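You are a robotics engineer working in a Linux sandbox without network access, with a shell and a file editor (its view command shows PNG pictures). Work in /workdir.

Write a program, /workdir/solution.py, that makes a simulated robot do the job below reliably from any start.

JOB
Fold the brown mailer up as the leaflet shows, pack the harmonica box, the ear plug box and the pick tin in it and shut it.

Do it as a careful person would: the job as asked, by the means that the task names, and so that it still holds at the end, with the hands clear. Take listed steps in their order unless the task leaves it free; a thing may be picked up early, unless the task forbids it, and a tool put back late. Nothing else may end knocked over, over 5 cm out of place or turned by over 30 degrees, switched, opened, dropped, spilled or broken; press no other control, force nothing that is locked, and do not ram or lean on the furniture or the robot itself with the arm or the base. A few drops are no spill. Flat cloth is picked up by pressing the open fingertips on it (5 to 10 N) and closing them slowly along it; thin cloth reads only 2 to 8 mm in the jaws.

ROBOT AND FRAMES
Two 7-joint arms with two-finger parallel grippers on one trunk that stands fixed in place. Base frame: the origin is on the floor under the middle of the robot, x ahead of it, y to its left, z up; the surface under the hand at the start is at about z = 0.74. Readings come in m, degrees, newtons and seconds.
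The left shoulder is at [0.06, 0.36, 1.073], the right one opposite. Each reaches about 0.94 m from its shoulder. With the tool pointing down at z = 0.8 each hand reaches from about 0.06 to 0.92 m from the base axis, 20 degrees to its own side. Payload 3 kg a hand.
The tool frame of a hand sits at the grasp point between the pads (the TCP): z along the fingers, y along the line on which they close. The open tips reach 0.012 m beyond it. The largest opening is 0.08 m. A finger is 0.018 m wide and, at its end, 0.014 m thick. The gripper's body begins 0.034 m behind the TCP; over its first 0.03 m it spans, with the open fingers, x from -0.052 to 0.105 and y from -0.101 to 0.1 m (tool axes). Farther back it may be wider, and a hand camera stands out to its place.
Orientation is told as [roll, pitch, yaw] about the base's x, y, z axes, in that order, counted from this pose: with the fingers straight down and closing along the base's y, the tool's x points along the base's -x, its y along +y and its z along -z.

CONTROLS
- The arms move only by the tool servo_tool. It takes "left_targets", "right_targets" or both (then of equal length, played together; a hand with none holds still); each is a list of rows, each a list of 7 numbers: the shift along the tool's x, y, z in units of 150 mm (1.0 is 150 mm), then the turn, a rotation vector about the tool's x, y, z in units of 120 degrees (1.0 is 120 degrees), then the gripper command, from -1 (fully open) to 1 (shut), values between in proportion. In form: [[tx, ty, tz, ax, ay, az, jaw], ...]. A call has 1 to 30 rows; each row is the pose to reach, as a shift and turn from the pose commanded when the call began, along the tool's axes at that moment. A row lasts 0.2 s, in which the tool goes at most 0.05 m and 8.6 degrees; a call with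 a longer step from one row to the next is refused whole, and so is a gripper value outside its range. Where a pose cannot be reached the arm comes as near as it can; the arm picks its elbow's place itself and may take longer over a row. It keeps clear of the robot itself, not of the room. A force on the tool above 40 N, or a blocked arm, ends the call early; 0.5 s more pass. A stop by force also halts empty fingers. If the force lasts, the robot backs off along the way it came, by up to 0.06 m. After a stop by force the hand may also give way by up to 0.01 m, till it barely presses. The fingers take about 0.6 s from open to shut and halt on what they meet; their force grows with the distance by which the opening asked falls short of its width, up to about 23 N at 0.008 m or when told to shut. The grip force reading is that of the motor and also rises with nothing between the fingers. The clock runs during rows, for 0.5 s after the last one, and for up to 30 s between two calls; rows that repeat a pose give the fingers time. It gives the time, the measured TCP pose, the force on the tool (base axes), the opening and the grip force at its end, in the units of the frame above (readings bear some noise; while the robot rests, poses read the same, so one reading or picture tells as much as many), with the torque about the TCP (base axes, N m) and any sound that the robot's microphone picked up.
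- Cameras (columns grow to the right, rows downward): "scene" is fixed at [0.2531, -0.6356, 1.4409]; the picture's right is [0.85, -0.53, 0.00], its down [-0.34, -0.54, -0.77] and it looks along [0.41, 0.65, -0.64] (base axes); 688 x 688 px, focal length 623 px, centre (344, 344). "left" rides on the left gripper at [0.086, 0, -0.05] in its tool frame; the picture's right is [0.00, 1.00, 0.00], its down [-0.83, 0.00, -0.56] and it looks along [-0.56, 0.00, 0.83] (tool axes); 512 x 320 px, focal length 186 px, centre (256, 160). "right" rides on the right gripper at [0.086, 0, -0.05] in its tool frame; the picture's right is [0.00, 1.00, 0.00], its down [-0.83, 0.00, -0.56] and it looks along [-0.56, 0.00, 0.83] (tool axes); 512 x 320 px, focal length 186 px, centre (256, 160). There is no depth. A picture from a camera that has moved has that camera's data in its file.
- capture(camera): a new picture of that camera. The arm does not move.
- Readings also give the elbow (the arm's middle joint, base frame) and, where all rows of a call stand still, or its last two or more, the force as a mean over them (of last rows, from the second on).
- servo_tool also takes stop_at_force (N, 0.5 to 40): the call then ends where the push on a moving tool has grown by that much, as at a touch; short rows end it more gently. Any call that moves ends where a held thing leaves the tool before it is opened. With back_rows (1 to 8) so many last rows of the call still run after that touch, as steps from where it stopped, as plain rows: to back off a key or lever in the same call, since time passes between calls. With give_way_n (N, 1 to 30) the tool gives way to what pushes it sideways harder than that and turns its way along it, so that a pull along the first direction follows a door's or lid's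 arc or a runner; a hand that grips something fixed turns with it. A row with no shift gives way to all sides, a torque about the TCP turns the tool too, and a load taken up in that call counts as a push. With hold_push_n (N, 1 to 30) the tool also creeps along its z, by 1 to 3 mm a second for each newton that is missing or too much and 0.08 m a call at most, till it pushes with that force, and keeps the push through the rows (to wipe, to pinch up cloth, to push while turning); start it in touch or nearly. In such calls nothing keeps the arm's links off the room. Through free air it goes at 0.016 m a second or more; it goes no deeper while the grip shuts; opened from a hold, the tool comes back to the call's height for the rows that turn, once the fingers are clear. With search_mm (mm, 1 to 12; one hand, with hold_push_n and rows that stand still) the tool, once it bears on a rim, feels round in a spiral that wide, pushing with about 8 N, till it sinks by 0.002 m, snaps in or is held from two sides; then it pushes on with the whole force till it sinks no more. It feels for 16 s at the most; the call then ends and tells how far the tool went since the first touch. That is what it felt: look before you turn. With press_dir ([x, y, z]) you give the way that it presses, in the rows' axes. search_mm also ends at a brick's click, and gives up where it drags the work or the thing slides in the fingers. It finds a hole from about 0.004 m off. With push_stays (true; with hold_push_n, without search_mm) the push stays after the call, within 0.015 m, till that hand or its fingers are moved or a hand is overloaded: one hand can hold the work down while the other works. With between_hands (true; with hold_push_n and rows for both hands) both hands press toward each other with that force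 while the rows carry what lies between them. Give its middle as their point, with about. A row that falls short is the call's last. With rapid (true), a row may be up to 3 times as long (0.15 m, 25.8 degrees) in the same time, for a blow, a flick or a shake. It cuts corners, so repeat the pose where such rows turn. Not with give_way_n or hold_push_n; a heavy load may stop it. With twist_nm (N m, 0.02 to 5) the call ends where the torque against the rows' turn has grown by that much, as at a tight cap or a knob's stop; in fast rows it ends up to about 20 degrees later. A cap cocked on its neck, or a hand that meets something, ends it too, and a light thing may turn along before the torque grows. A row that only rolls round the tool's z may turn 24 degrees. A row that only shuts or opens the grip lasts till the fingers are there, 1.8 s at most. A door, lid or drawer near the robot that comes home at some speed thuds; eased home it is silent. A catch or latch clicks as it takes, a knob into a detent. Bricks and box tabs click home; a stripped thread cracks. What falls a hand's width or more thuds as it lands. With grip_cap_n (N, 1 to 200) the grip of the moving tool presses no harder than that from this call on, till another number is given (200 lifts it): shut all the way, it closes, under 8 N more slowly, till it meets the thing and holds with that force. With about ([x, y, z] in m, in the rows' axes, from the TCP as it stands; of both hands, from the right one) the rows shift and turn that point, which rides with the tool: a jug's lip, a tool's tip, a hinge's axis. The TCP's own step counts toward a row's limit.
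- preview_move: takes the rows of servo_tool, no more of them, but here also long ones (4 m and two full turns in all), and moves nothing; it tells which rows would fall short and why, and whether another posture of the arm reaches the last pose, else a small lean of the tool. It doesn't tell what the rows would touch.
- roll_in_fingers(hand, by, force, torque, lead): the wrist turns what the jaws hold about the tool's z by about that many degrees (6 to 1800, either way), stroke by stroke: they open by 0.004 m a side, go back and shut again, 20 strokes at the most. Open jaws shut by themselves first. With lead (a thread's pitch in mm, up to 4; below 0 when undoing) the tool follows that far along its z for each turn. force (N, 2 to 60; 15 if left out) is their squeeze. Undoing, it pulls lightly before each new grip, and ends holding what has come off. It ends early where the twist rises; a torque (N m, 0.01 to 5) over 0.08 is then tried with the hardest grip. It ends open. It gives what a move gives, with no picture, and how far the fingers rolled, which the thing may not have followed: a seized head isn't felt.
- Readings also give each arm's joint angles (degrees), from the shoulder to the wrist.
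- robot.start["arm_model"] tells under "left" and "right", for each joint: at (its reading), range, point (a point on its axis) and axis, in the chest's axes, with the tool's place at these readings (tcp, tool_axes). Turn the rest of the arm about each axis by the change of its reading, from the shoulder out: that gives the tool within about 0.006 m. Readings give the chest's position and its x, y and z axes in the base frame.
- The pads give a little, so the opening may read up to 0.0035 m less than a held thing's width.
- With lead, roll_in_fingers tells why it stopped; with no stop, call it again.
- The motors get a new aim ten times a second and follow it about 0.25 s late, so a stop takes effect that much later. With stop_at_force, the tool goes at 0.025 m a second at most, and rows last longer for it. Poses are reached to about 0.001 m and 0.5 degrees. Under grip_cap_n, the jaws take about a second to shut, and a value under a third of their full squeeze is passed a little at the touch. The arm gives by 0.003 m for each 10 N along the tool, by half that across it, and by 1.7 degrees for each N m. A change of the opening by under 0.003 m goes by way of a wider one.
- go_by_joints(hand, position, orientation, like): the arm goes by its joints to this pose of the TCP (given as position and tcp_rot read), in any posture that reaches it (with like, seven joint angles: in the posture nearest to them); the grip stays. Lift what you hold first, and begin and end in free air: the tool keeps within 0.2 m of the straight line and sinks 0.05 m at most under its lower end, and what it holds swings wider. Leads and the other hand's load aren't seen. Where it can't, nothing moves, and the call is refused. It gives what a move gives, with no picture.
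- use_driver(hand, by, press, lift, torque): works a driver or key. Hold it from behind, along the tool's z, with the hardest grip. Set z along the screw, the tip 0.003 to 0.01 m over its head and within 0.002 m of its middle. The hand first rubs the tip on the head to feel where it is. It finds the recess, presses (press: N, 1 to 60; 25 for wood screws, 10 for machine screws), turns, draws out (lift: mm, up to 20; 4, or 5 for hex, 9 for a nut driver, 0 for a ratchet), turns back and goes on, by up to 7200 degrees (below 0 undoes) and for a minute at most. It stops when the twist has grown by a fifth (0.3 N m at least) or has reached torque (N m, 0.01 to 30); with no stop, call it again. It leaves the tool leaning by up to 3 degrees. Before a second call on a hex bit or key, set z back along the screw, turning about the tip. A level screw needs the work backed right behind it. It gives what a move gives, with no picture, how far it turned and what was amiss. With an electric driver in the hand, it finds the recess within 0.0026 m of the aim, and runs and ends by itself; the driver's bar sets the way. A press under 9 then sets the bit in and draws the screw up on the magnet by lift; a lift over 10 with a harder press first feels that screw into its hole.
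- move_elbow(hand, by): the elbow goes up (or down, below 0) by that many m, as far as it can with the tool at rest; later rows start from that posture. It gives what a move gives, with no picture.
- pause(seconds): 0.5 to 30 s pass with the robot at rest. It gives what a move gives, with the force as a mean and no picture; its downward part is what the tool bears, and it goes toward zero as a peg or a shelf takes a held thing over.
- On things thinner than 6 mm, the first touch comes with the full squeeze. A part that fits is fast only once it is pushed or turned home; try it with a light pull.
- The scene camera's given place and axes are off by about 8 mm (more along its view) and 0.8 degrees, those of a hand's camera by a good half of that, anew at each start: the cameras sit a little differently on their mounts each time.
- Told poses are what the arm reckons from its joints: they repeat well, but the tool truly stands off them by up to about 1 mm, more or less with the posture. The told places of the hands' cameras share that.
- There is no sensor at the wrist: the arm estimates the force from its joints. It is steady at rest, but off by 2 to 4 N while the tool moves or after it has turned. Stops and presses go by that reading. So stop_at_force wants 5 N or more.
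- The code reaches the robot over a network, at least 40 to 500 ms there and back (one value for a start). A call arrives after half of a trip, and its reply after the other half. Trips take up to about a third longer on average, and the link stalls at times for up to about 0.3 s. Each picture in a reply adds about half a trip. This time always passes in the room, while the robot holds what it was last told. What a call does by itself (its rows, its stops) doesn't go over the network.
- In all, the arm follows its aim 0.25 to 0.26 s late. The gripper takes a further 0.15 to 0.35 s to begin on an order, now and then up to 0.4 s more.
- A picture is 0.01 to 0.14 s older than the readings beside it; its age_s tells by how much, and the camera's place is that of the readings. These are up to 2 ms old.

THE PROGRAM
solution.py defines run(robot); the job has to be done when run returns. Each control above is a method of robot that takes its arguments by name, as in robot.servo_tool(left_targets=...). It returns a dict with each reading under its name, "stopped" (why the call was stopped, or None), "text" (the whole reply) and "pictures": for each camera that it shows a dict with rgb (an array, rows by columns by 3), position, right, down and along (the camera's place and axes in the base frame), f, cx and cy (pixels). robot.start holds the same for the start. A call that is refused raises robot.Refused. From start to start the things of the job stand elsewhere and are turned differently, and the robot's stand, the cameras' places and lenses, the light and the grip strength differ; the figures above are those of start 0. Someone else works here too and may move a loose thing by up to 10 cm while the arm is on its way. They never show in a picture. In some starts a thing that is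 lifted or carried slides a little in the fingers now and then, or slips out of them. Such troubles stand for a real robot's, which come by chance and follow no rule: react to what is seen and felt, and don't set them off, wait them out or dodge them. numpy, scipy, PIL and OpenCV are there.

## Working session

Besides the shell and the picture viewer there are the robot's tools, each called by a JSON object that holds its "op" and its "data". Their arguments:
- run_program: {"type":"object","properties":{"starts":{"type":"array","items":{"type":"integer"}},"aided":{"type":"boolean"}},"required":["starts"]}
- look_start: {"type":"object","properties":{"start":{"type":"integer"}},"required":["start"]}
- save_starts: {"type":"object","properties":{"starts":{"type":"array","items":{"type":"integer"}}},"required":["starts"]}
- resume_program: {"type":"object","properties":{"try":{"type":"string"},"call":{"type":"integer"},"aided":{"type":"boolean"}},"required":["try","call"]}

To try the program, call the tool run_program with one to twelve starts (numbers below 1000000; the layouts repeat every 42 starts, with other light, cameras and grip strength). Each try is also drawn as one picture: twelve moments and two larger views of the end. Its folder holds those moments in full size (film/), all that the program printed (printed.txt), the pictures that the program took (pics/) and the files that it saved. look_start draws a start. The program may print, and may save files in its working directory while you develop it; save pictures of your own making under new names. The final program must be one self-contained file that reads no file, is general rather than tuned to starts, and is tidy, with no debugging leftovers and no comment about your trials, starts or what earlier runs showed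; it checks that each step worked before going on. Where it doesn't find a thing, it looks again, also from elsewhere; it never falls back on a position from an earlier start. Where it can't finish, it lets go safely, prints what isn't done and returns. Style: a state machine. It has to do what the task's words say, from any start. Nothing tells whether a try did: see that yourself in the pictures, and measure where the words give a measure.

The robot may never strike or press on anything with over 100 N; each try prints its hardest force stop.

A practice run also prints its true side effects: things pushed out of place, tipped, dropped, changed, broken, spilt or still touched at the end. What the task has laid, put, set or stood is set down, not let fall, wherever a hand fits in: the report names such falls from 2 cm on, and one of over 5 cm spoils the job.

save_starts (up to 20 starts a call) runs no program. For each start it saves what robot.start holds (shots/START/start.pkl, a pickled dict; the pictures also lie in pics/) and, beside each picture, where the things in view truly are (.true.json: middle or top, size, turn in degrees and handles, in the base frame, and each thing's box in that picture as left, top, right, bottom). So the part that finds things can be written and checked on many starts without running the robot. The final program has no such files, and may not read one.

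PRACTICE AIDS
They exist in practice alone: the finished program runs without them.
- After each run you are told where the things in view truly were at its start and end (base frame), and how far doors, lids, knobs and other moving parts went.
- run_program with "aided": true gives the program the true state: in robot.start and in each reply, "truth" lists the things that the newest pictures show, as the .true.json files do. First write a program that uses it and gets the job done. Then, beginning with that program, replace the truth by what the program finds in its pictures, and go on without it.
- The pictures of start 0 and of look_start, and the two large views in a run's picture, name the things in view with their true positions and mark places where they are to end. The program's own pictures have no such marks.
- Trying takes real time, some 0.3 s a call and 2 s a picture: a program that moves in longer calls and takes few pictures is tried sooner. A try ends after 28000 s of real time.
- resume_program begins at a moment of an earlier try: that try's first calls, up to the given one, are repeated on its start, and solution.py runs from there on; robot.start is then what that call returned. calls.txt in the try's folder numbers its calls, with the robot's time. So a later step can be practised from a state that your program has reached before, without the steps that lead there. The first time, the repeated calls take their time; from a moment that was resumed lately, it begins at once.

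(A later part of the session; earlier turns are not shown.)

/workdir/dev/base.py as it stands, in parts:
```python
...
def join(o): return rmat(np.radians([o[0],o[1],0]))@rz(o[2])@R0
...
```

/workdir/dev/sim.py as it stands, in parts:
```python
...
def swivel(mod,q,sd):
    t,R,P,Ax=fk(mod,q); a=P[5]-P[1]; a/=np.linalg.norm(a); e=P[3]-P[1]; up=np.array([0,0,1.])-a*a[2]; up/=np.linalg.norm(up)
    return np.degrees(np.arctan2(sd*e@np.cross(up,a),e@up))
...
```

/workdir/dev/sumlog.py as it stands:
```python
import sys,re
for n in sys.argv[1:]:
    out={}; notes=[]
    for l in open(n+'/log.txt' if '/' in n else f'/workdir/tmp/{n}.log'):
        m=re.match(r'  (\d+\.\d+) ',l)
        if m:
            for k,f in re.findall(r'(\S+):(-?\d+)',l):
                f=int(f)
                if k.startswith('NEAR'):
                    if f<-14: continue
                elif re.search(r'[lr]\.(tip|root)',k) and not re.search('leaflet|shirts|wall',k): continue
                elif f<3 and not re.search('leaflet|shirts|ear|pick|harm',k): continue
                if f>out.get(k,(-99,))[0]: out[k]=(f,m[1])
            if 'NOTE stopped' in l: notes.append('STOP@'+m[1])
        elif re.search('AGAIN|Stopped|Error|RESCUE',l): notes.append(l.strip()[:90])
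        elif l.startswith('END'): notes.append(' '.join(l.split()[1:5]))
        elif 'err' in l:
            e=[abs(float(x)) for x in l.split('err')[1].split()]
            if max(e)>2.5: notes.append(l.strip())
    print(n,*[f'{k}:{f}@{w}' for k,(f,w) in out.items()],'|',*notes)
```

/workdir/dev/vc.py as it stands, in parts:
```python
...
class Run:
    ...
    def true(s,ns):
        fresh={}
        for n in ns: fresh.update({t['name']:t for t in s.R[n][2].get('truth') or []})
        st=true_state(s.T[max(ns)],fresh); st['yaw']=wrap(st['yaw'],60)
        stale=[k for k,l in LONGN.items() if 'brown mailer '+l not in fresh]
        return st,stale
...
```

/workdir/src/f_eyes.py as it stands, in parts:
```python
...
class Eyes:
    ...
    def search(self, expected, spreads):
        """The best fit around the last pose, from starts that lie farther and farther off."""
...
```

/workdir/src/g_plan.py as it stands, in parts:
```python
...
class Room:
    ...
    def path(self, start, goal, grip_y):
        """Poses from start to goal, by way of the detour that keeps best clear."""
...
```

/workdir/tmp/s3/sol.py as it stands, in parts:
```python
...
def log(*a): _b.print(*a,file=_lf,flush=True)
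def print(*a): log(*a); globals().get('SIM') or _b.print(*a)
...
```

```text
truly, at the end (base frame, m): brown mailer front wall middle [0.549, 0.183, 0.778], turned to 89.4 degrees (shut 90.0, open 0.0); brown mailer lid middle [0.553, 0.233, 0.812], turned to 91.8 degrees (shut 90.0, open 0.0); brown mailer tuck flap middle [0.55, 0.186, 0.777], turned to 87.8 degrees (shut 90.0, open 0.0); brown mailer left wall top middle [0.468, 0.239, 0.815], turned to 79.4 degrees (shut 90.0, open 0.0); brown mailer back wall middle [0.557, 0.281, 0.778], turned to 91.0 degrees (shut 90.0, open 0.0); brown mailer right wall top middle [0.638, 0.226, 0.815], turned to 79.2 degrees (shut 90.0, open 0.0); brown mailer left lid wing middle [0.479, 0.241, 0.786], turned to 96.3 degrees (shut 90.0, open 0.0); brown mailer right inner wall middle [0.634, 0.226, 0.78], turned to 100.1 degrees (shut 90.0, open 0.0); brown mailer left inner wall middle [0.472, 0.238, 0.78], turned to 99.9 degrees (shut 90.0, open 0.0); brown mailer right outer wall middle [0.641, 0.226, 0.778], turned to 89.7 degrees (shut 90.0, open 0.0); brown mailer left outer wall middle [0.465, 0.239, 0.778], turned to 89.7 degrees (shut 90.0, open 0.0); folded blue baby shirt middle [0.645, -0.245, 0.77], turned -89.0 degrees; folded grey baby shirt middle [0.653, -0.242, 0.75], turned -91.0 degrees; mailer leaflet middle [0.903, -0.159, 0.873], turned -90.0 degrees
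truly, parts that move: brown mailer left outer wall turns from 90 (shut) to 0 (open) degrees: -0 at the start, -0 to 90.3 on the way, 89.7 at the end; brown mailer left back ear turns from 90 (shut) to 0 (open) degrees: 0 at the start, -38.3 to 138.4 on the way, 89.4 at the end; brown mailer left wall top turns from 90 (shut) to 0 (open) degrees: 0 at the start, -2.5 to 91.2 on the way, 79.4 at the end; brown mailer left inner wall turns from 90 (shut) to 0 (open) degrees: 0 at the start, -2.4 to 111.4 on the way, 99.9 at the end; brown mailer left front ear turns from 90 (shut) to 0 (open) degrees: -0 at the start, -0 to 148.5 on the way, 89.4 at the end; brown mailer back wall turns from 90 (shut) to 0 (open) degrees: -0 at the start, -0 to 151 on the way, 91 at the end; brown mailer left lid wing turns from 90 (shut) to 0 (open) degrees: 0 at the start, -1.5 to 160.7 on the way, 96.3 at the end; brown mailer front wall turns from 90 (shut) to 0 (open) degrees: -0 at the start, -0 to 114.6 on the way, 89.4 at the end
The mailer is folded, packed and shut.

start 138: the program ran to its end; ended at 647 s after 283 calls; force stops 0; side effects: none; picture: runs/058_start138/film.png
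truly, at the start (base frame, m): brown mailer middle [0.554, 0.12, 0.741], turned -94.0 degrees; harmonica box middle [0.584, -0.172, 0.751], turned -6.0 degrees; brown mailer inside top [0.558, 0.12, 0.743], turned -94.0 degrees; ear plug box middle [0.465, -0.167, 0.749], turned 110.0 degrees; pick tin middle [0.659, -0.076, 0.748], turned 173.0 degrees; brown mailer left outer wall middle [0.562, 0.245, 0.741], turned to -0.0 degrees (shut 90.0, open 0.0); brown mailer left wall top middle [0.565, 0.285, 0.741], turned to 0.0 degrees (shut 90.0, open 0.0); brown mailer left front ear middle [0.477, 0.232, 0.741], turned to -0.0 degrees (shut 90.0, open 0.0); brown mailer left back ear middle [0.645, 0.221, 0.741], turned to 0.0 degrees (shut 90.0, open 0.0); brown mailer left inner wall middle [0.568, 0.324, 0.741], turned to 0.0 degrees (shut 90.0, open 0.0); brown mailer front wall middle [0.469, 0.126, 0.741], turned to -0.0 degrees (shut 90.0, open 0.0); brown mailer back wall middle [0.64, 0.115, 0.741], turned to -0.0 degrees (shut 90.0, open 0.0); folded blue baby shirt middle [0.595, -0.345, 0.77], turned -89.0 degrees; brown mailer left lid wing middle [0.729, 0.213, 0.741], turned to 0.0 degrees (shut 90.0, open 0.0); folded grey baby shirt middle [0.603, -0.342, 0.75], turned -91.0 degrees; brown mailer lid middle [0.723, 0.109, 0.741], turned to -0.0 degrees (shut 90.0, open 0.0)
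truly, at the end (base frame, m): brown mailer front wall middle [0.507, 0.156, 0.778], turned to 89.6 degrees (shut 90.0, open 0.0); brown mailer lid middle [0.511, 0.205, 0.812], turned to 91.9 degrees (shut 90.0, open 0.0); brown mailer tuck flap middle [0.508, 0.159, 0.777], turned to 87.8 degrees (shut 90.0, open 0.0); brown mailer left wall top middle [0.426, 0.212, 0.815], turned to 82.4 degrees (shut 90.0, open 0.0); brown mailer back wall middle [0.515, 0.253, 0.778], turned to 90.8 degrees (shut 90.0, open 0.0); brown mailer right wall top middle [0.596, 0.198, 0.815], turned to 83.4 degrees (shut 90.0, open 0.0); brown mailer right inner wall middle [0.593, 0.198, 0.78], turned to 96.0 degrees (shut 90.0, open 0.0); brown mailer left inner wall middle [0.43, 0.211, 0.78], turned to 97.0 degrees (shut 90.0, open 0.0); brown mailer right outer wall middle [0.6, 0.197, 0.778], turned to 89.7 degrees (shut 90.0, open 0.0); brown mailer left outer wall middle [0.423, 0.212, 0.778], turned to 89.7 degrees (shut 90.0, open 0.0); brown mailer left front ear middle [0.424, 0.184, 0.777], turned to 89.4 degrees (shut 90.0, open 0.0); folded grey baby shirt middle [0.603, -0.342, 0.75], turned -91.0 degrees; folded blue baby shirt middle [0.595, -0.345, 0.77], turned -89.0 degrees
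truly, parts that move: brown mailer left outer wall turns from 90 (shut) to 0 (open) degrees: -0 at the start, -1.6 to 90.3 on the way, 89.7 at the end; brown mailer left wall top turns from 90 (shut) to 0 (open) degrees: 0 at the start, -3 to 99 on the way, 82.4 at the end; brown mailer left front ear turns from 90 (shut) to 0 (open) degrees: -0 at the start, -0 to 152 on the way, 89.4 at the end; brown mailer left back ear turns from 90 (shut) to 0 (open) degrees: 0 at the start, -46.9 to 143.6 on the way, 89.4 at the end; brown mailer left inner wall turns from 90 (shut) to 0 (open) degrees: 0 at the start, -2.9 to 112.4 on the way, 97 at the end; brown mailer front wall turns from 90 (shut) to 0 (open) degrees: -0 at the start, -0 to 115.5 on the way, 89.6 at the end; brown mailer back wall turns from 90 (shut) to 0 (open) degrees: -0 at the start, -0 to 153.2 on the way, 90.8 at the end; brown mailer left lid wing turns from 90 (shut) to 0 (open) degrees: 0 at the start, -5.5 to 160.1 on the way, 94.2 at the end
The mailer is folded, packed and shut.

start 128: the program ran to its end; ended at 636 s after 288 calls; force stops 0; side effects: none; picture: runs/058_start128/film.png
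truly, at the start (base frame, m): brown mailer middle [0.528, 0.143, 0.741], turned -104.0 degrees; harmonica box middle [0.527, -0.119, 0.751], turned 1.0 degrees; brown mailer inside top [0.532, 0.142, 0.743], turned -104.0 degrees; ear plug box middle [0.411, -0.1, 0.749], turned 154.0 degrees; pick tin middle [0.643, -0.091, 0.748], turned -88.0 degrees; folded blue baby shirt middle [0.545, -0.295, 0.77], turned -89.0 degrees; folded grey baby shirt middle [0.553, -0.292, 0.75], turned -91.0 degrees; brown mailer left front ear middle [0.472, 0.266, 0.741], turned to -0.0 degrees (shut 90.0, open 0.0); brown mailer left outer wall middle [0.558, 0.264, 0.741], turned to -0.0 degrees (shut 90.0, open 0.0); brown mailer left wall top middle [0.568, 0.303, 0.741], turned to 0.0 degrees (shut 90.0, open 0.0); brown mailer left inner wall middle [0.577, 0.34, 0.741], turned to 0.0 degrees (shut 90.0, open 0.0); brown mailer front wall middle [0.445, 0.163, 0.741], turned to -0.0 degrees (shut 90.0, open 0.0); mailer leaflet middle [0.792, -0.234, 0.873], turned -93.0 degrees; brown mailer left back ear middle [0.635, 0.226, 0.741], turned to 0.0 degrees (shut 90.0, open 0.0); brown mailer right inner wall middle [0.479, -0.055, 0.741], turned to 0.0 degrees (shut 90.0, open 0.0); brown mailer back wall middle [0.611, 0.122, 0.741], turned to -0.0 degrees (shut 90.0, open 0.0)
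truly, at the end (base frame, m): brown mailer middle [0.482, 0.199, 0.741], turned -5.0 degrees; harmonica box middle [0.482, 0.193, 0.772], turned -6.0 degrees; brown mailer inside top [0.482, 0.203, 0.743], turned -5.0 degrees; ear plug box middle [0.46, 0.205, 0.752], turned -95.0 degrees; pick tin middle [0.508, 0.194, 0.751], turned 85.0 degrees; brown mailer tuck flap middle [0.481, 0.191, 0.908], turned to 73.5 degrees (shut 90.0, open 0.0); brown mailer lid middle [0.485, 0.235, 0.861], turned to 12.7 degrees (shut 90.0, open 0.0); brown mailer left lid wing middle [0.408, 0.217, 0.853], turned to 93.7 degrees (shut 90.0, open 0.0); brown mailer right lid wing middle [0.558, 0.203, 0.853], turned to 93.5 degrees (shut 90.0, open 0.0); brown mailer left wall top middle [0.397, 0.207, 0.815], turned to 82.4 degrees (shut 90.0, open 0.0); brown mailer right wall top middle [0.567, 0.191, 0.815], turned to 82.6 degrees (shut 90.0, open 0.0); brown mailer back wall middle [0.486, 0.247, 0.778], turned to 91.0 degrees (shut 90.0, open 0.0); brown mailer left inner wall middle [0.401, 0.206, 0.78], turned to 97.0 degrees (shut 90.0, open 0.0); brown mailer left outer wall middle [0.394, 0.207, 0.778], turned to 89.7 degrees (shut 90.0, open 0.0); brown mailer front wall middle [0.477, 0.145, 0.777], turned to 81.3 degrees (shut 90.0, open 0.0); brown mailer right inner wall middle [0.563, 0.192, 0.78], turned to 96.8 degrees (shut 90.0, open 0.0)
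truly, parts that move: brown mailer left front ear turns from 90 (shut) to 0 (open) degrees: -0 at the start, -0 to 150 on the way, 89.4 at the end; brown mailer left outer wall turns from 90 (shut) to 0 (open) degrees: -0 at the start, -3.3 to 90.3 on the way, 89.7 at the end; brown mailer left wall top turns from 90 (shut) to 0 (open) degrees: 0 at the start, -2.8 to 98.2 on the way, 82.4 at the end; brown mailer left inner wall turns from 90 (shut) to 0 (open) degrees: 0 at the start, -2.6 to 111.2 on the way, 97 at the end; brown mailer front wall turns from 90 (shut) to 0 (open) degrees: -0 at the start, -0 to 117.3 on the way, 81.3 at the end; brown mailer left back ear turns from 90 (shut) to 0 (open) degrees: 0 at the start, -45.3 to 141.5 on the way, 89.4 at the end; brown mailer right inner wall turns from 90 (shut) to 0 (open) degrees: 0 at the start, -1 to 110.1 on the way, 96.8 at the end; brown mailer back wall turns from 90 (shut) to 0 (open) degrees: -0 at the start, -0 to 152.8 on the way, 91 at the end
Stopped at "tuck the flap in": it did not work in 1 tries.
Not done: tuck the flap in, press the lid shut

start 133: the program ran to its end; ended at 673 s after 299 calls; force stops 0; side effects: none; picture: runs/058_start133/film.png
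truly, at the start (base frame, m): brown mailer middle [0.611, 0.136, 0.741], turned -91.0 degrees; harmonica box middle [0.559, -0.185, 0.751], turned -11.0 degrees; brown mailer inside top [0.615, 0.136, 0.743], turned -91.0 degrees; ear plug box middle [0.47, -0.102, 0.749], turned 80.0 degrees; pick tin middle [0.672, -0.17, 0.748], turned -82.0 degrees; folded blue baby shirt middle [0.595, -0.345, 0.77], turned -89.0 degrees; folded grey baby shirt middle [0.603, -0.342, 0.75], turned -91.0 degrees; brown mailer left front ear middle [0.528, 0.243, 0.741], turned to -0.0 degrees (shut 90.0, open 0.0); brown mailer front wall middle [0.525, 0.136, 0.741], turned to -0.0 degrees (shut 90.0, open 0.0); brown mailer left outer wall middle [0.612, 0.261, 0.741], turned to -0.0 degrees (shut 90.0, open 0.0); brown mailer right inner wall middle [0.609, -0.068, 0.741], turned to 0.0 degrees (shut 90.0, open 0.0); brown mailer left wall top middle [0.612, 0.3, 0.741], turned to 0.0 degrees (shut 90.0, open 0.0); brown mailer left inner wall middle [0.612, 0.339, 0.741], turned to 0.0 degrees (shut 90.0, open 0.0); mailer leaflet middle [0.825, -0.285, 0.873], turned -89.0 degrees; brown mailer right wall top middle [0.609, -0.029, 0.741], turned to 0.0 degrees (shut 90.0, open 0.0); brown mailer right front ear middle [0.526, 0.03, 0.741], turned to -0.0 degrees (shut 90.0, open 0.0)
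truly, at the end (base frame, m): brown mailer front wall middle [0.506, 0.152, 0.778], turned to 89.5 degrees (shut 90.0, open 0.0); brown mailer lid middle [0.509, 0.202, 0.812], turned to 91.8 degrees (shut 90.0, open 0.0); brown mailer tuck flap middle [0.506, 0.155, 0.777], turned to 87.8 degrees (shut 90.0, open 0.0); brown mailer left wall top middle [0.424, 0.207, 0.815], turned to 82.1 degrees (shut 90.0, open 0.0); brown mailer back wall middle [0.512, 0.25, 0.778], turned to 90.8 degrees (shut 90.0, open 0.0); brown mailer right wall top middle [0.594, 0.196, 0.815], turned to 81.9 degrees (shut 90.0, open 0.0); brown mailer left lid wing middle [0.434, 0.209, 0.786], turned to 93.6 degrees (shut 90.0, open 0.0); brown mailer right inner wall middle [0.59, 0.196, 0.78], turned to 97.5 degrees (shut 90.0, open 0.0); brown mailer left inner wall middle [0.428, 0.207, 0.78], turned to 97.3 degrees (shut 90.0, open 0.0); brown mailer right outer wall middle [0.597, 0.196, 0.778], turned to 89.7 degrees (shut 90.0, open 0.0); brown mailer left outer wall middle [0.42, 0.207, 0.778], turned to 89.7 degrees (shut 90.0, open 0.0); brown mailer left front ear middle [0.422, 0.179, 0.777], turned to 89.4 degrees (shut 90.0, open 0.0); folded grey baby shirt middle [0.603, -0.342, 0.75], turned -91.0 degrees; folded blue baby shirt middle [0.595, -0.345, 0.77], turned -89.0 degrees; mailer leaflet middle [0.825, -0.285, 0.873], turned -89.0 degrees
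truly, parts that move: brown mailer left front ear turns from 90 (shut) to 0 (open) degrees: -0 at the start, -0 to 148.6 on the way, 89.4 at the end; brown mailer front wall turns from 90 (shut) to 0 (open) degrees: -0 at the start, -0 to 118.2 on the way, 89.5 at the end; brown mailer left outer wall turns from 90 (shut) to 0 (open) degrees: -0 at the start, -3.2 to 90.3 on the way, 89.7 at the end; brown mailer right inner wall turns from 90 (shut) to 0 (open) degrees: 0 at the start, -1.7 to 111.3 on the way, 97.5 at the end; brown mailer left wall top turns from 90 (shut) to 0 (open) degrees: 0 at the start, -3.3 to 98.5 on the way, 82.1 at the end; brown mailer left inner wall turns from 90 (shut) to 0 (open) degrees: 0 at the start, -3.1 to 110.9 on the way, 97.3 at the end; brown mailer right wall top turns from 90 (shut) to 0 (open) degrees: 0 at the start, -1.9 to 98.6 on the way, 81.9 at the end; brown mailer right front ear turns from 90 (shut) to 0 (open) degrees: -0 at the start, -0 to 147.4 on the way, 89.4 at the end
The mailer is folded, packed and shut.
```

```bash
cd /workdir; python3 dev/sumlog.py runs/058_* | cut -c1-330; sed -n '/-- 13/,$p' runs/058_start129/log.txt | cut -c1-330 | head -8; sed -n '/-- 24/,$p' runs/058_start128/log.txt | cut -c1-150 | head -30; grep -h "meas TF\|meas LID" runs/05[78]_*/log.txt | tr -d '\n' | sed 's/meas//g; s/true/\//g'
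```

```text
runs/058_start128 | loc #56 q=0.36 v2 0.9s moved -16 -8 -0 err -3.4 -1.3 1.5 AGAIN pack the pick tin False AGAIN tuck the flap in False Stopped at "tuck the flap in": it did not work in 1 tries. FW=81 BW=91 LID=13 TF=74
runs/058_start129 | loc #56 q=0.34 v2 0.9s moved -17 -5 2 err -7.0 2.4 3.0 Stopped at "fold the left back ear": a pose is out of reach. FW=67 BW=72 LID=-0 TF=1
runs/058_start131 | AGAIN make room at the front edge survey loc #83 q=0.39 v2 0.8s moved -13 -6 -0 err -3.0 -1.1 1.6 STOP@15.11 STOP@15.13 STOP@16.16 STOP@16.17 loc #219 q=0.51 v2 0.2s moved -1 -1 -1 err -0.5 -4.0 -0.5 loc #223 q=0.56 v2 0.2s moved -0 1 -0 err -0.6 -2.7 -0.7 AGAIN pack the pick tin False FW=89 BW=91 LID=92 TF=8
runs/058_start132 | loc #56 q=0.39 v2 0.9s moved -14 -7 -0 err -3.8 1.3 1.6 AGAIN pack the pick tin False AGAIN pack the pick tin False loc #282 q=0.56 v2 0.3s moved 0 1 -0 err -0.0 2.6 0.1 loc #289 q=0.55 v2 0.2s moved -0 -0 -0 err -0.3 3.3 -0.1 loc #294 q=0.55 v2 0.2s moved 0 -1 0 err -1.0 2.6 -0.0 FW=90 BW=91 LID=92 TF=88
runs/058_start133 | AGAIN pack the pick tin False AGAIN pack the pick tin False FW=90 BW=91 LID=92 TF=88
runs/058_start138 | loc #56 q=0.36 v2 0.9s moved -9 -5 1 err -3.4 -0.7 2.0 STOP@11.3 STOP@16.16 loc #264 q=0.55 v2 0.3s moved -0 2 -0 err -1.7 2.8 -0.1 loc #271 q=0.49 v2 0.2s moved 0 0 0 err -1.4 3.1 -0.1 loc #276 q=0.51 v2 0.2s moved 0 -1 0 err -1.4 3.0 -0.1 FW=90 BW=91 LID=92 TF=88
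runs/058_start140 | STOP@15.19 STOP@16.15 AGAIN pack the ear plug box False FW=90 BW=91 LID=92 TF=88
runs/058_start146 | AGAIN make room at the front edge survey STOP@16.16 FW=90 BW=91 LID=92 TF=88
runs/058_start151 | loc #29 q=0.64 v2 0.2s moved 1 0 1 err -2.6 1.0 0.3 loc #31 q=0.64 v2 0.2s moved -0 0 0 err -2.6 1.1 0.4 STOP@15.11 STOP@16.15 STOP@16.17 loc #265 q=0.58 v2 0.3s moved 1 1 -0 err -1.3 2.6 -0.2 loc #272 q=0.60 v2 0.2s moved -0 0 0 err -1.6 2.9 -0.1 loc #284 q=0.60 v2 0.3s moved -2 6 0 err -1.3 2.7 -0.4 FW=89 B
runs/058_start156 | FW=90 BW=91 LID=92 TF=88
runs/058_start157 | loc #69 q=0.42 v2 0.9s moved -15 -8 0 err -3.9 0.0 1.8 STOP@11.3 FW=90 BW=91 LID=92 TF=88
runs/058_start158 | loc #56 q=0.36 v2 0.9s moved -15 -6 1 err -3.2 0.7 2.0 STOP@13.3 STOP@15.11 FW=89 BW=91 LID=92 TF=88
-- 13 fold the left back ear #107
  13.1 #108 t=299 L80 r3[-2 -2 10] 
  13.2 #109 t=301 L80 r3[-3 -2 9]  | 487 343 0 0 NOTE left hand OOR: row 5 (row 5: the arm would meet the other arm; short by 0.009 m and 5.0 degrees)
Stopped at "fold the left back ear": a pose is out of reach.
Not done: fold the left back ear, straighten the back wall, roll in the left wall, roll in the right wall, fold the right wing, fold the left wing, open the lid, turn the box, pack the ear plug box, pack the pick tin, pack the harmonica box, bring the lid over, tuck the flap in, press the lid shut
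  13.3 #110 t=302 L80 r3[-4 -2 10]  NOTE left hand OOR: row 4 (row 4: the arm would meet the other arm; short by 0.009 m and 0.0 degrees)
  13.4 #111 t=307 l80 R50 FW=67 | 489 343 1 0 NOTE right hand OOR: row 8 (row 8: the arm would meet the other arm; short by 0.006 m and 0.0 degrees)
  13.5 #112 t=308 l80 R60  NOTE right hand OOR: row 4 (row 4: the arm would meet the other arm; short by 0.01 m and 0.0 degrees)
-- 24 bring the lid over #268
  24.1 #269 t=592 l50 R80 
  24.2 #270 t=596 l50 r80 
  24.3 #271 t=603 L60[-2 7 5] R60 
  24.4 #272 t=604 L60[-2 7 6] R60 
  loc #274 q=0.57 v2 0.3s moved 0 1 0 err -1.4 1.5 -0.3
  24.5 #275 t=606 L60[-1 8 5] R60 
  24.6 #276 t=608 l60[-3 8 5] R60[2 -1 12] 
  24.7 #277 t=613 L60[-3 9 6] r60[4 1 11] FW=90 BW=91 LID=40
  24.8 #278 t=617 l60[-3 8 6] r60[4 1 11] 
  24.9 #279 t=619 l60[-2 8 5] R60  | 481 200 85 0
  loc #281 q=0.58 v2 0.2s moved 1 -0 -0 err -0.5 2.4 -0.4
  meas LID=35 true 39
-- 25 tuck the flap in #281
  25.1 #282 t=624 l60[-3 9 7] R60 TF=130 | 481 201 85 0
  25.2 #283 t=626 L60[-2 13 11] R60 LID=58 TF=114 | 482 200 85 0
  25.3 #284 t=628 l60[-3 8 6] R60 FW=82 TF=102 | 481 199 85 0
  loc #286 q=0.49 v2 0.2s moved 0 -1 0 err -0.0 2.0 -0.4
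  meas TF=92 true 102
  AGAIN tuck the flap in False
Stopped at "tuck the flap in": it did not work in 1 tries.
Not done: tuck the flap in, press the lid shut
  25.4 #287 t=632 L70[-2 6 4] r60 LID=13 TF=74 | 482 199 85 0
  25.5 #288 t=636 l70[-2 8 5] R70 
END FW=81 BW=91 LID=13 TF=74 LFE=89 LBE=89 LW=94 LO=90 LT=82 LI=97 RFE=89 RBE=89 RW=94 RO=90 RT=83 RI=97
   LID=-69 / -74   LID=40 / 40   TF=103 / 103   LID=89 / 92   LID=-69 / -74   LID=37 / 39   TF=102 / 104   LID=92 / 92   LID=-70 / -76   LID=39 / 41   TF=103 / 102   LID=92 / 92   LID=-70 / -74   LID=-68 / -73   LID=-70 / -75   LID=-69 / -76   LID=39 / 40   TF=100 / 102   LID=92 / 92   LID=-70 / -75   LID=35 / 39   TF=92 / 102   LID=-70 / -76   LID=39 / 40   TF=100 / 102   LID=92 / 92   LID=-71 / -76   LID=38 / 39   TF=101 / 102   LID=91 / 92   LID=-70 / -75   LID=39 / 40   TF=100 / 102   LID=93 / 92   LID=-70 / -75   LID=34 / 39   TF=101 / 102   LID=90 / 92   LID=-70 / -75   LID=33 / 39   TF=106 / 103   LID=90 / 92   LID=-71 / -76   LID=36 / 39   TF=104 / 102   LID=90 / 92   LID=-71 / -77   LID=35 / 38   TF=102 / 101   LID=91 / 92   LID=-70 / -76   LID=38 / 40   TF=103 / 102   LID=92 / 92   LID=-71 / -76   LID=36 / 39   TF=103 / 102   LID=92 / 92   LID=-70 / -74   LID=38 / 40   TF=104 / 103   LID=92 / 92
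```

```bash
cd /workdir; cat dev/link5.py | cut -c1-220; cat > /tmp/a.py <<'E'
from vc import *
import re
for d in sorted(glob.glob('runs/05[78]_*')):
    r=Run(os.path.basename(d)); L=open(r.dir+'/log.txt').read(); m=re.search(r'-- \d+ fold the left back ear #(\d+)',L)
    if not m: continue
    n=int(m[1])+2; t,_=r.true([n]); print(d[5:],np.round([t['x'],t['y'],t['yaw']]),'L',np.round(r.read[n]['left_joint angles']).astype(int),'R',np.round(r.read[n]['right_joint angles']).astype(int),'OOR' if 'out of reach' in r.R[n][2]['text'] else '')
E
dev/py /tmp/a.py; grep -h "STOP\|NOTE stopped" runs/058_*/log.txt | cut -c1-210
```

```text
from vc import *
import sim
from scipy.spatial import ConvexHull
def card(st):
    R,sh=BLANK.frames(st); g=np.mgrid[-130:290:4,-245:246:4].reshape(2,-1).T.astype(float); k=BLANK.panel_at(g); g=g[k<255]; k=k[k<255]
    return np.einsum('nij,nj->ni',R[k],np.c_[g,0*k])+sh[k],k
def link5(mod,q):
    t,R,P,Ax=sim.fk(mod,q); w=P[5]*1000; a=Ax[5]; f=Ax[4]*np.sign(Ax[4]@(P[3]-P[5]))
    plate=sim.cyl(52,60,125,24)@sim.zto(a); fore=sim.cyl(55,200,265,24)@sim.zto(f)
    return ConvexHull(np.vstack([plate,fore])+w).equations
def dist(E,P): return (P@E[:,:3].T+E[:,3]).max(1)
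if __name__=='__main__':
  for name,n in (('45',52),('47',87),('48',52),('51',52),('68',52)):
    r=Run('056_start'+name); mod=r.R[0][2]['arm_model']['right']; q=r.read[n]['right_joint angles']; st,_=r.true([n]); o=[]; E=link5(mod,q)
    for b in range(70,145,10):
        P,k=card({**st,'back':b,'tilt':0}); d=dist(E,P); i=d.argmin(); o.append(f"{b}:{d[i]:.0f}/{NAMES[k[i]][-4:]}")
    print(name,*o)
057_start106 [534. 294.  -1.] L [-51  53  28 105  42  75  34] R [-72 -83 107  98 119  66 -91] 
057_start107 [495. 175.  -0.] L [  0  41 -15 120  77  89  18] R [ -66  -67  112  122  117   62 -110] 
057_start114 [480. 212.  -1.] L [ -6  41 -14 120  72  90  17] R [ -62  -73  110  119  120   64 -102] 
057_start85 [475. 257.  -1.] L [-16  42  -8 117  65  89  18] R [-60 -83 106 112 123  68 -93] 
057_start87 [494. 341.  -1.] L [-68  57  39 109  28  73  39] R [-70 -83 109  93 117  60 -85] 
057_start89 [483. 350.  -1.] L [-73  58  42 110  23  72  41] R [-69 -82 109  93 117  60 -84] 
057_start90 [461. 165.   1.] L [  1  38 -15 127  79  87  14] R [ -63  -60  114  127  116   58 -113] 
057_start93 [541. 249.  -1.] L [-33  47  13 107  57  80  28] R [-74 -75 112 104 115  63 -99] 
057_start98 [480. 208.  -1.] L [ -5  41 -14 120  73  89  16] R [ -62  -73  110  119  119   64 -103] 
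058_start128 [501. 310.  -1.] L [-161  -68  124  106   92  126   14] R [-68 -83 107  99 120  64 -88] 
058_start129 [487. 343.   0.] L [-164  -76  107  108   83  140    2] R [-69 -83 108  94 118  62 -86] OOR
058_start131 [508. 341.   0.] L [-80  69  52 108  12  68  51] R [-72 -83 108  91 117  62 -86] 
058_start132 [476. 152.  -1.] L [-67  60  53 128  33  47  39] R [ -63  -63  112  127  117   60 -112] 
058_start133 [530. 242.  -0.] L [-154  -66  126  108   98  121   19] R [ -71  -76  110  107  117   65 -100] 
058_start138 [495. 165.  -1.] L [-146  -57  130  120   98  114   17] R [ -65  -69  110  123  118   65 -109] 
058_start140 [475. 207.  -1.] L [-74  62  53 126  24  52  44] R [ -61  -73  109  120  120   64 -102] 
058_start146 [480. 196.  -1.] L [-146  -61  127  120   97  119   15] R [ -62  -71  110  121  119   63 -104] 
058_start151 [532. 310.  -1.] L [-72  67  49 105  17  68  50] R [-73 -83 108  95 118  64 -88] 
058_start156 [501. 220.   0.] L [-149  -64  125  115   98  122   16] R [-63 -82 105 115 123  71 -99] 
058_start157 [482. 319.   1.] L [-160  -69  122  110   91  128   11] R [-66 -84 106 100 121  65 -89] 
058_start158 [488. 266.   1.] L [-154  -65  125  114   94  123   13] R [-64 -82 106 109 121  68 -95] 
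  15.11 #173 t=429 L28 r3 LI=36 | 510 340 0 0 NOTE stopped in row 9 (left hand): the held thing left the tool
  15.13 #175 t=435 L12 r3 LT=70 LI=107 NOTE stopped in row 7 (left hand): the held thing left the tool
  16.16 #201 t=492 l3 R12 RT=70 RI=109 | 513 342 0 0 NOTE stopped in row 7 (right hand): the held thing left the tool
  16.17 #202 t=495 L3[-7 -1 5] R9 RI=112 | 513 341 0 0 NOTE stopped in row 11 (left hand): the force on the tool passed its limit at 40 N 
  11.3 #87 t=219 l3 R0 BW=85 RBE=95 | 496 169 1 0 NOTE stopped in row 17 (right hand): the held thing left the tool
  16.16 #161 t=395 l3 R14 RT=69 RI=110 | 497 165 0 0 NOTE stopped in row 8 (right hand): the held thing left the tool
  15.19 #155 t=365 L13 r3 LI=109 | 474 208 -1 0 NOTE stopped in row 1 (left hand): the held thing left the tool
  16.15 #178 t=412 l3 R33 RT=92 RI=60 | 474 208 0 0 NOTE stopped in row 16 (right hand): the held thing left the tool
  16.16 #187 t=483 l3 R15 RT=69 RI=109 | 482 197 -1 0 NOTE stopped in row 6 (right hand): the held thing left the tool
  15.11 #134 t=366 L19 r3 LI=73 | 533 308 -2 0 NOTE stopped in row 16 (left hand): the held thing left the tool
  16.15 #160 t=430 l3 R34 RT=84 RI=69 NOTE stopped in row 16 (right hand): the held thing left the tool
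  16.17 #162 t=434 l3 R9 RT=69 RI=111 NOTE stopped in row 7 (right hand): the held thing left the tool
  11.3 #112 t=269 l3 R0 BW=82 RBE=97 | 481 323 2 0 NOTE stopped in row 17 (right hand): the held thing left the tool
  13.3 #122 t=317 L0 r3 BW=83 LBE=89 | 490 263 0 0 NOTE stopped in row 16 (left hand): the held thing left the tool
  15.11 #147 t=377 L34 r3 LT=86 LI=65 | 488 265 0 0 NOTE stopped in row 16 (left hand): the held thing left the tool
```

```bash
cd /workdir; cat > dev/post.py <<'E'
from vc import *
import re,sim
for d in sorted(glob.glob('runs/'+sys.argv[1])):
    r=Run(os.path.basename(d)); L=open(r.dir+'/log.txt').read(); mod=r.R[0][2]['arm_model']['left']
    st={int(m[1]):int(m[2]) for m in re.finditer(r'^-- (\d+) .*#(\d+)',L,re.M)}
    f=lambda q:f"{q[0]:.0f},{q[1]:.0f}({sim.swivel(mod,q,1):.0f})"
    print(d[14:],' '.join(f"{i}:{f(r.read[n]['left_joint angles'])}" for i,n in st.items() if i in(6,7,8,9,12,13,14,15,16,19,20,25)))
E
dev/py dev/post.py '058*'; dev/py dev/post.py '057*' | head -12; dev/py -c "
from vc import *
r=Run('058_start129'); print(r.R[0][2]['arm_model']['left']['range'])
for n in range(26,62):
    if r.R[n][0]!='capture' and 'right_targets' not in r.R[n][1]: print(n,r.R[n][0][:5],np.round(r.read[n]['left_joint angles']).astype(int),np.round(np.array(r.read[n]['left_position'])*1000))
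"
```

```text
128 6:-104,42(43) 7:-82,60(56) 8:-65,43(28) 9:-106,34(34) 12:-84,35(31) 13:-100,33(32) 14:-164,-76(-68) 15:-49,2(1) 16:-7,5(0) 19:-40,37(2) 20:-23,12(-1) 25:-10,14(2)
129 6:-107,51(52) 7:-86,66(64) 8:-74,45(32) 9:-113,41(41) 12:-96,40(37) 13:-108,40(39)
131 6:-112,49(51) 7:-90,64(62) 8:-73,43(30) 9:-114,40(41) 12:-90,41(37) 13:-103,40(39) 14:-91,61(45) 15:-45,4(1) 16:-12,6(1) 19:-46,41(6) 20:-29,16(-0) 25:-14,14(3)
132 6:-98,47(48) 7:-84,64(63) 8:-69,39(32) 9:-108,40(40) 12:-53,30(25) 13:-87,34(33) 14:-84,47(39) 15:-64,-16(-15) 16:8,4(1) 19:-13,27(-3) 20:-2,-0(0) 25:-5,14(1)
133 6:-95,43(44) 7:-78,63(60) 8:-61,44(30) 9:-100,35(35) 12:-69,36(30) 13:-87,34(33) 14:-159,-63(-53) 15:-37,3(1) 16:2,8(1) 19:-36,36(5) 20:-21,12(0) 25:-10,18(3)
138 6:-98,42(43) 7:-81,62(60) 8:-66,38(31) 9:-106,35(36) 12:-54,31(25) 13:-85,31(31) 14:-149,-54(-45) 15:-78,-16(-15) 16:-2,6(2) 19:-26,29(3) 20:-14,4(0) 25:-14,18(4)
140 6:-105,48(50) 7:-87,64(62) 8:-72,40(32) 9:-113,40(40) 12:-68,32(28) 13:-97,36(36) 14:-89,51(41) 15:-73,-14(-13) 16:-6,2(1) 19:-25,30(-1) 20:-11,2(-0) 25:-8,14(2)
146 6:-104,38(39) 7:-84,56(55) 8:-64,35(26) 9:-112,32(32) 12:-61,28(25) 13:-91,27(27) 14:-151,-59(-51) 15:-73,-13(-12) 16:-3,3(1) 19:-24,30(-0) 20:-10,3(-0) 25:-8,14(2)
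151 6:-96,43(43) 7:-76,63(58) 8:-59,49(30) 9:-97,35(34) 12:-80,37(32) 13:-92,35(33) 14:-83,58(42) 15:-48,7(3) 16:-14,9(2) 19:-51,42(13) 20:-36,17(3) 25:-20,23(6)
156 6:-109,43(44) 7:-88,60(58) 8:-69,37(28) 9:-115,35(36) 12:-66,32(27) 13:-92,32(32) 14:-154,-62(-53) 15:-78,-7(-6) 16:-13,6(2) 19:-40,33(8) 20:-27,7(1) 25:-22,14(5)
157 6:-121,54(55) 7:-99,64(63) 8:-82,38(30) 9:-127,43(44) 12:-94,39(36) 13:-110,40(40) 14:-164,-78(-70) 15:-97,-5(-4) 16:-41,2(1) 19:-63,38(16) 20:-46,10(3) 25:-38,17(10)
158 6:-119,45(45) 7:-96,57(56) 8:-76,31(24) 9:-129,36(36) 12:-76,31(27) 13:-100,30(30) 14:-160,-63(-54) 15:-93,-11(-11) 16:-28,3(2) 19:-51,34(11) 20:-36,7(1) 25:-30,16(7)
104 
106 6:-56,9(6) 7:-56,38(23) 8:-36,37(7) 9:-53,10(5) 12:-45,10(6) 13:-59,44(17) 14:-46,6(3) 15:-13,9(2) 16:-30,19(7) 19:-32,29(5) 20:-32,29(5) 25:-13,25(6)
107 6:24,-4(2) 7:13,21(-10) 8:20,32(-20) 9:24,-4(3) 12:43,3(-2) 13:-5,32(-12) 14:14,-5(2) 15:18,5(-0) 16:16,14(-1) 19:5,16(-5) 20:5,16(-5) 25:11,20(-4)
114 6:24,-5(3) 7:12,22(-11) 8:18,34(-23) 9:19,-4(2) 12:37,1(-1) 13:-10,33(-12) 14:8,-6(2)
115 6:-39,-1(-0) 7:-45,25(9)
116 6:23,-7(4) 7:12,23(-13)
85 6:21,-4(3) 7:11,26(-15) 8:16,41(-29) 9:6,-2(1) 12:16,0(-0) 13:-22,34(-9) 14:-4,-4(1) 15:11,2(-0) 16:10,12(-2) 19:3,19(-8) 20:2,19(-8) 25:15,18(-5)
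87 6:-81,6(5) 7:-70,40(30) 8:-48,36(10) 9:-73,9(6) 12:-64,8(6) 13:-77,48(27) 14:-78,5(4) 15:-40,5(3) 16:-53,18(11) 19:-47,27(10) 20:-47,27(10)
89 6:-90,6(6) 7:-74,41(31) 8:-51,37(12) 9:-79,8(6) 12:-72,7(6) 13:-83,51(31) 14:-91,5(4) 15:-50,4(3) 16:-63,19(13) 19:-56,28(14) 20:-56,28(14)
90 6:28,-8(4) 7:16,19(-9) 8:22,31(-20) 9:27,-11(7) 12:64,-4(3) 13:-4,28(-11) 14:10,-12(3) 15:20,2(-0) 16:33,11(-3) 19:21,12(-7) 20:21,12(-7)
93 6:-27,6(1) 7:-34,31(8) 8:-19,34(-3) 9:-29,6(1) 12:-19,9(2) 13:-39,38(5) 14:-21,4(0) 15:3,10(0) 16:-14,18(4) 19:-20,26(1) 20:-20,26(1) 25:-4,25(2)
98 6:25,-5(3) 7:12,22(-12) 8:19,33(-22) 9:21,-5(3) 12:40,0(-0) 13:-10,33(-12) 14:9,-7(2)
[[-164.0, 164.0], [-99.0, 99.0], [-164.0, 164.0], [6.0, 174.0], [-164.0, 164.0], [-33.0, 179.0], [-209.0, 119.0]]
26 pause [ -45   69   60   99  -54   74 -137] [623. 294. 757.]
34 servo [ -51   61   70  102  -48   83 -138] [620. 294. 870.]
35 servo [-107   40   87  128  -48   60 -112] [530. 581. 963.]
36 go_by [-107   51   90  127  -57   68 -107] [530. 580. 962.]
40 servo [ -68   76   67  104  -54   74 -135] [602. 414. 767.]
41 servo [ -68   76   66  104  -55   74 -136] [603. 414. 758.]
43 pause [ -68   76   66  104  -55   73 -136] [603. 414. 758.]
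45 servo [ -72   70   74  107  -49   79 -134] [601. 415. 844.]
46 servo [ -86   67   77   97  -48   93 -153] [563. 615. 903.]
50 servo [-69  51  45  93  15  71  46] [643. 581. 897.]
51 servo [-57  52  48 101  23  54  64] [700. 414. 871.]
57 servo [-112   16   80  156   46   54   32] [398. 408. 879.]
58 pause [-112   16   80  156   46   54   33] [398. 408. 879.]
59 servo [-74  45  48 104  21  66  58] [618. 559. 907.]
```

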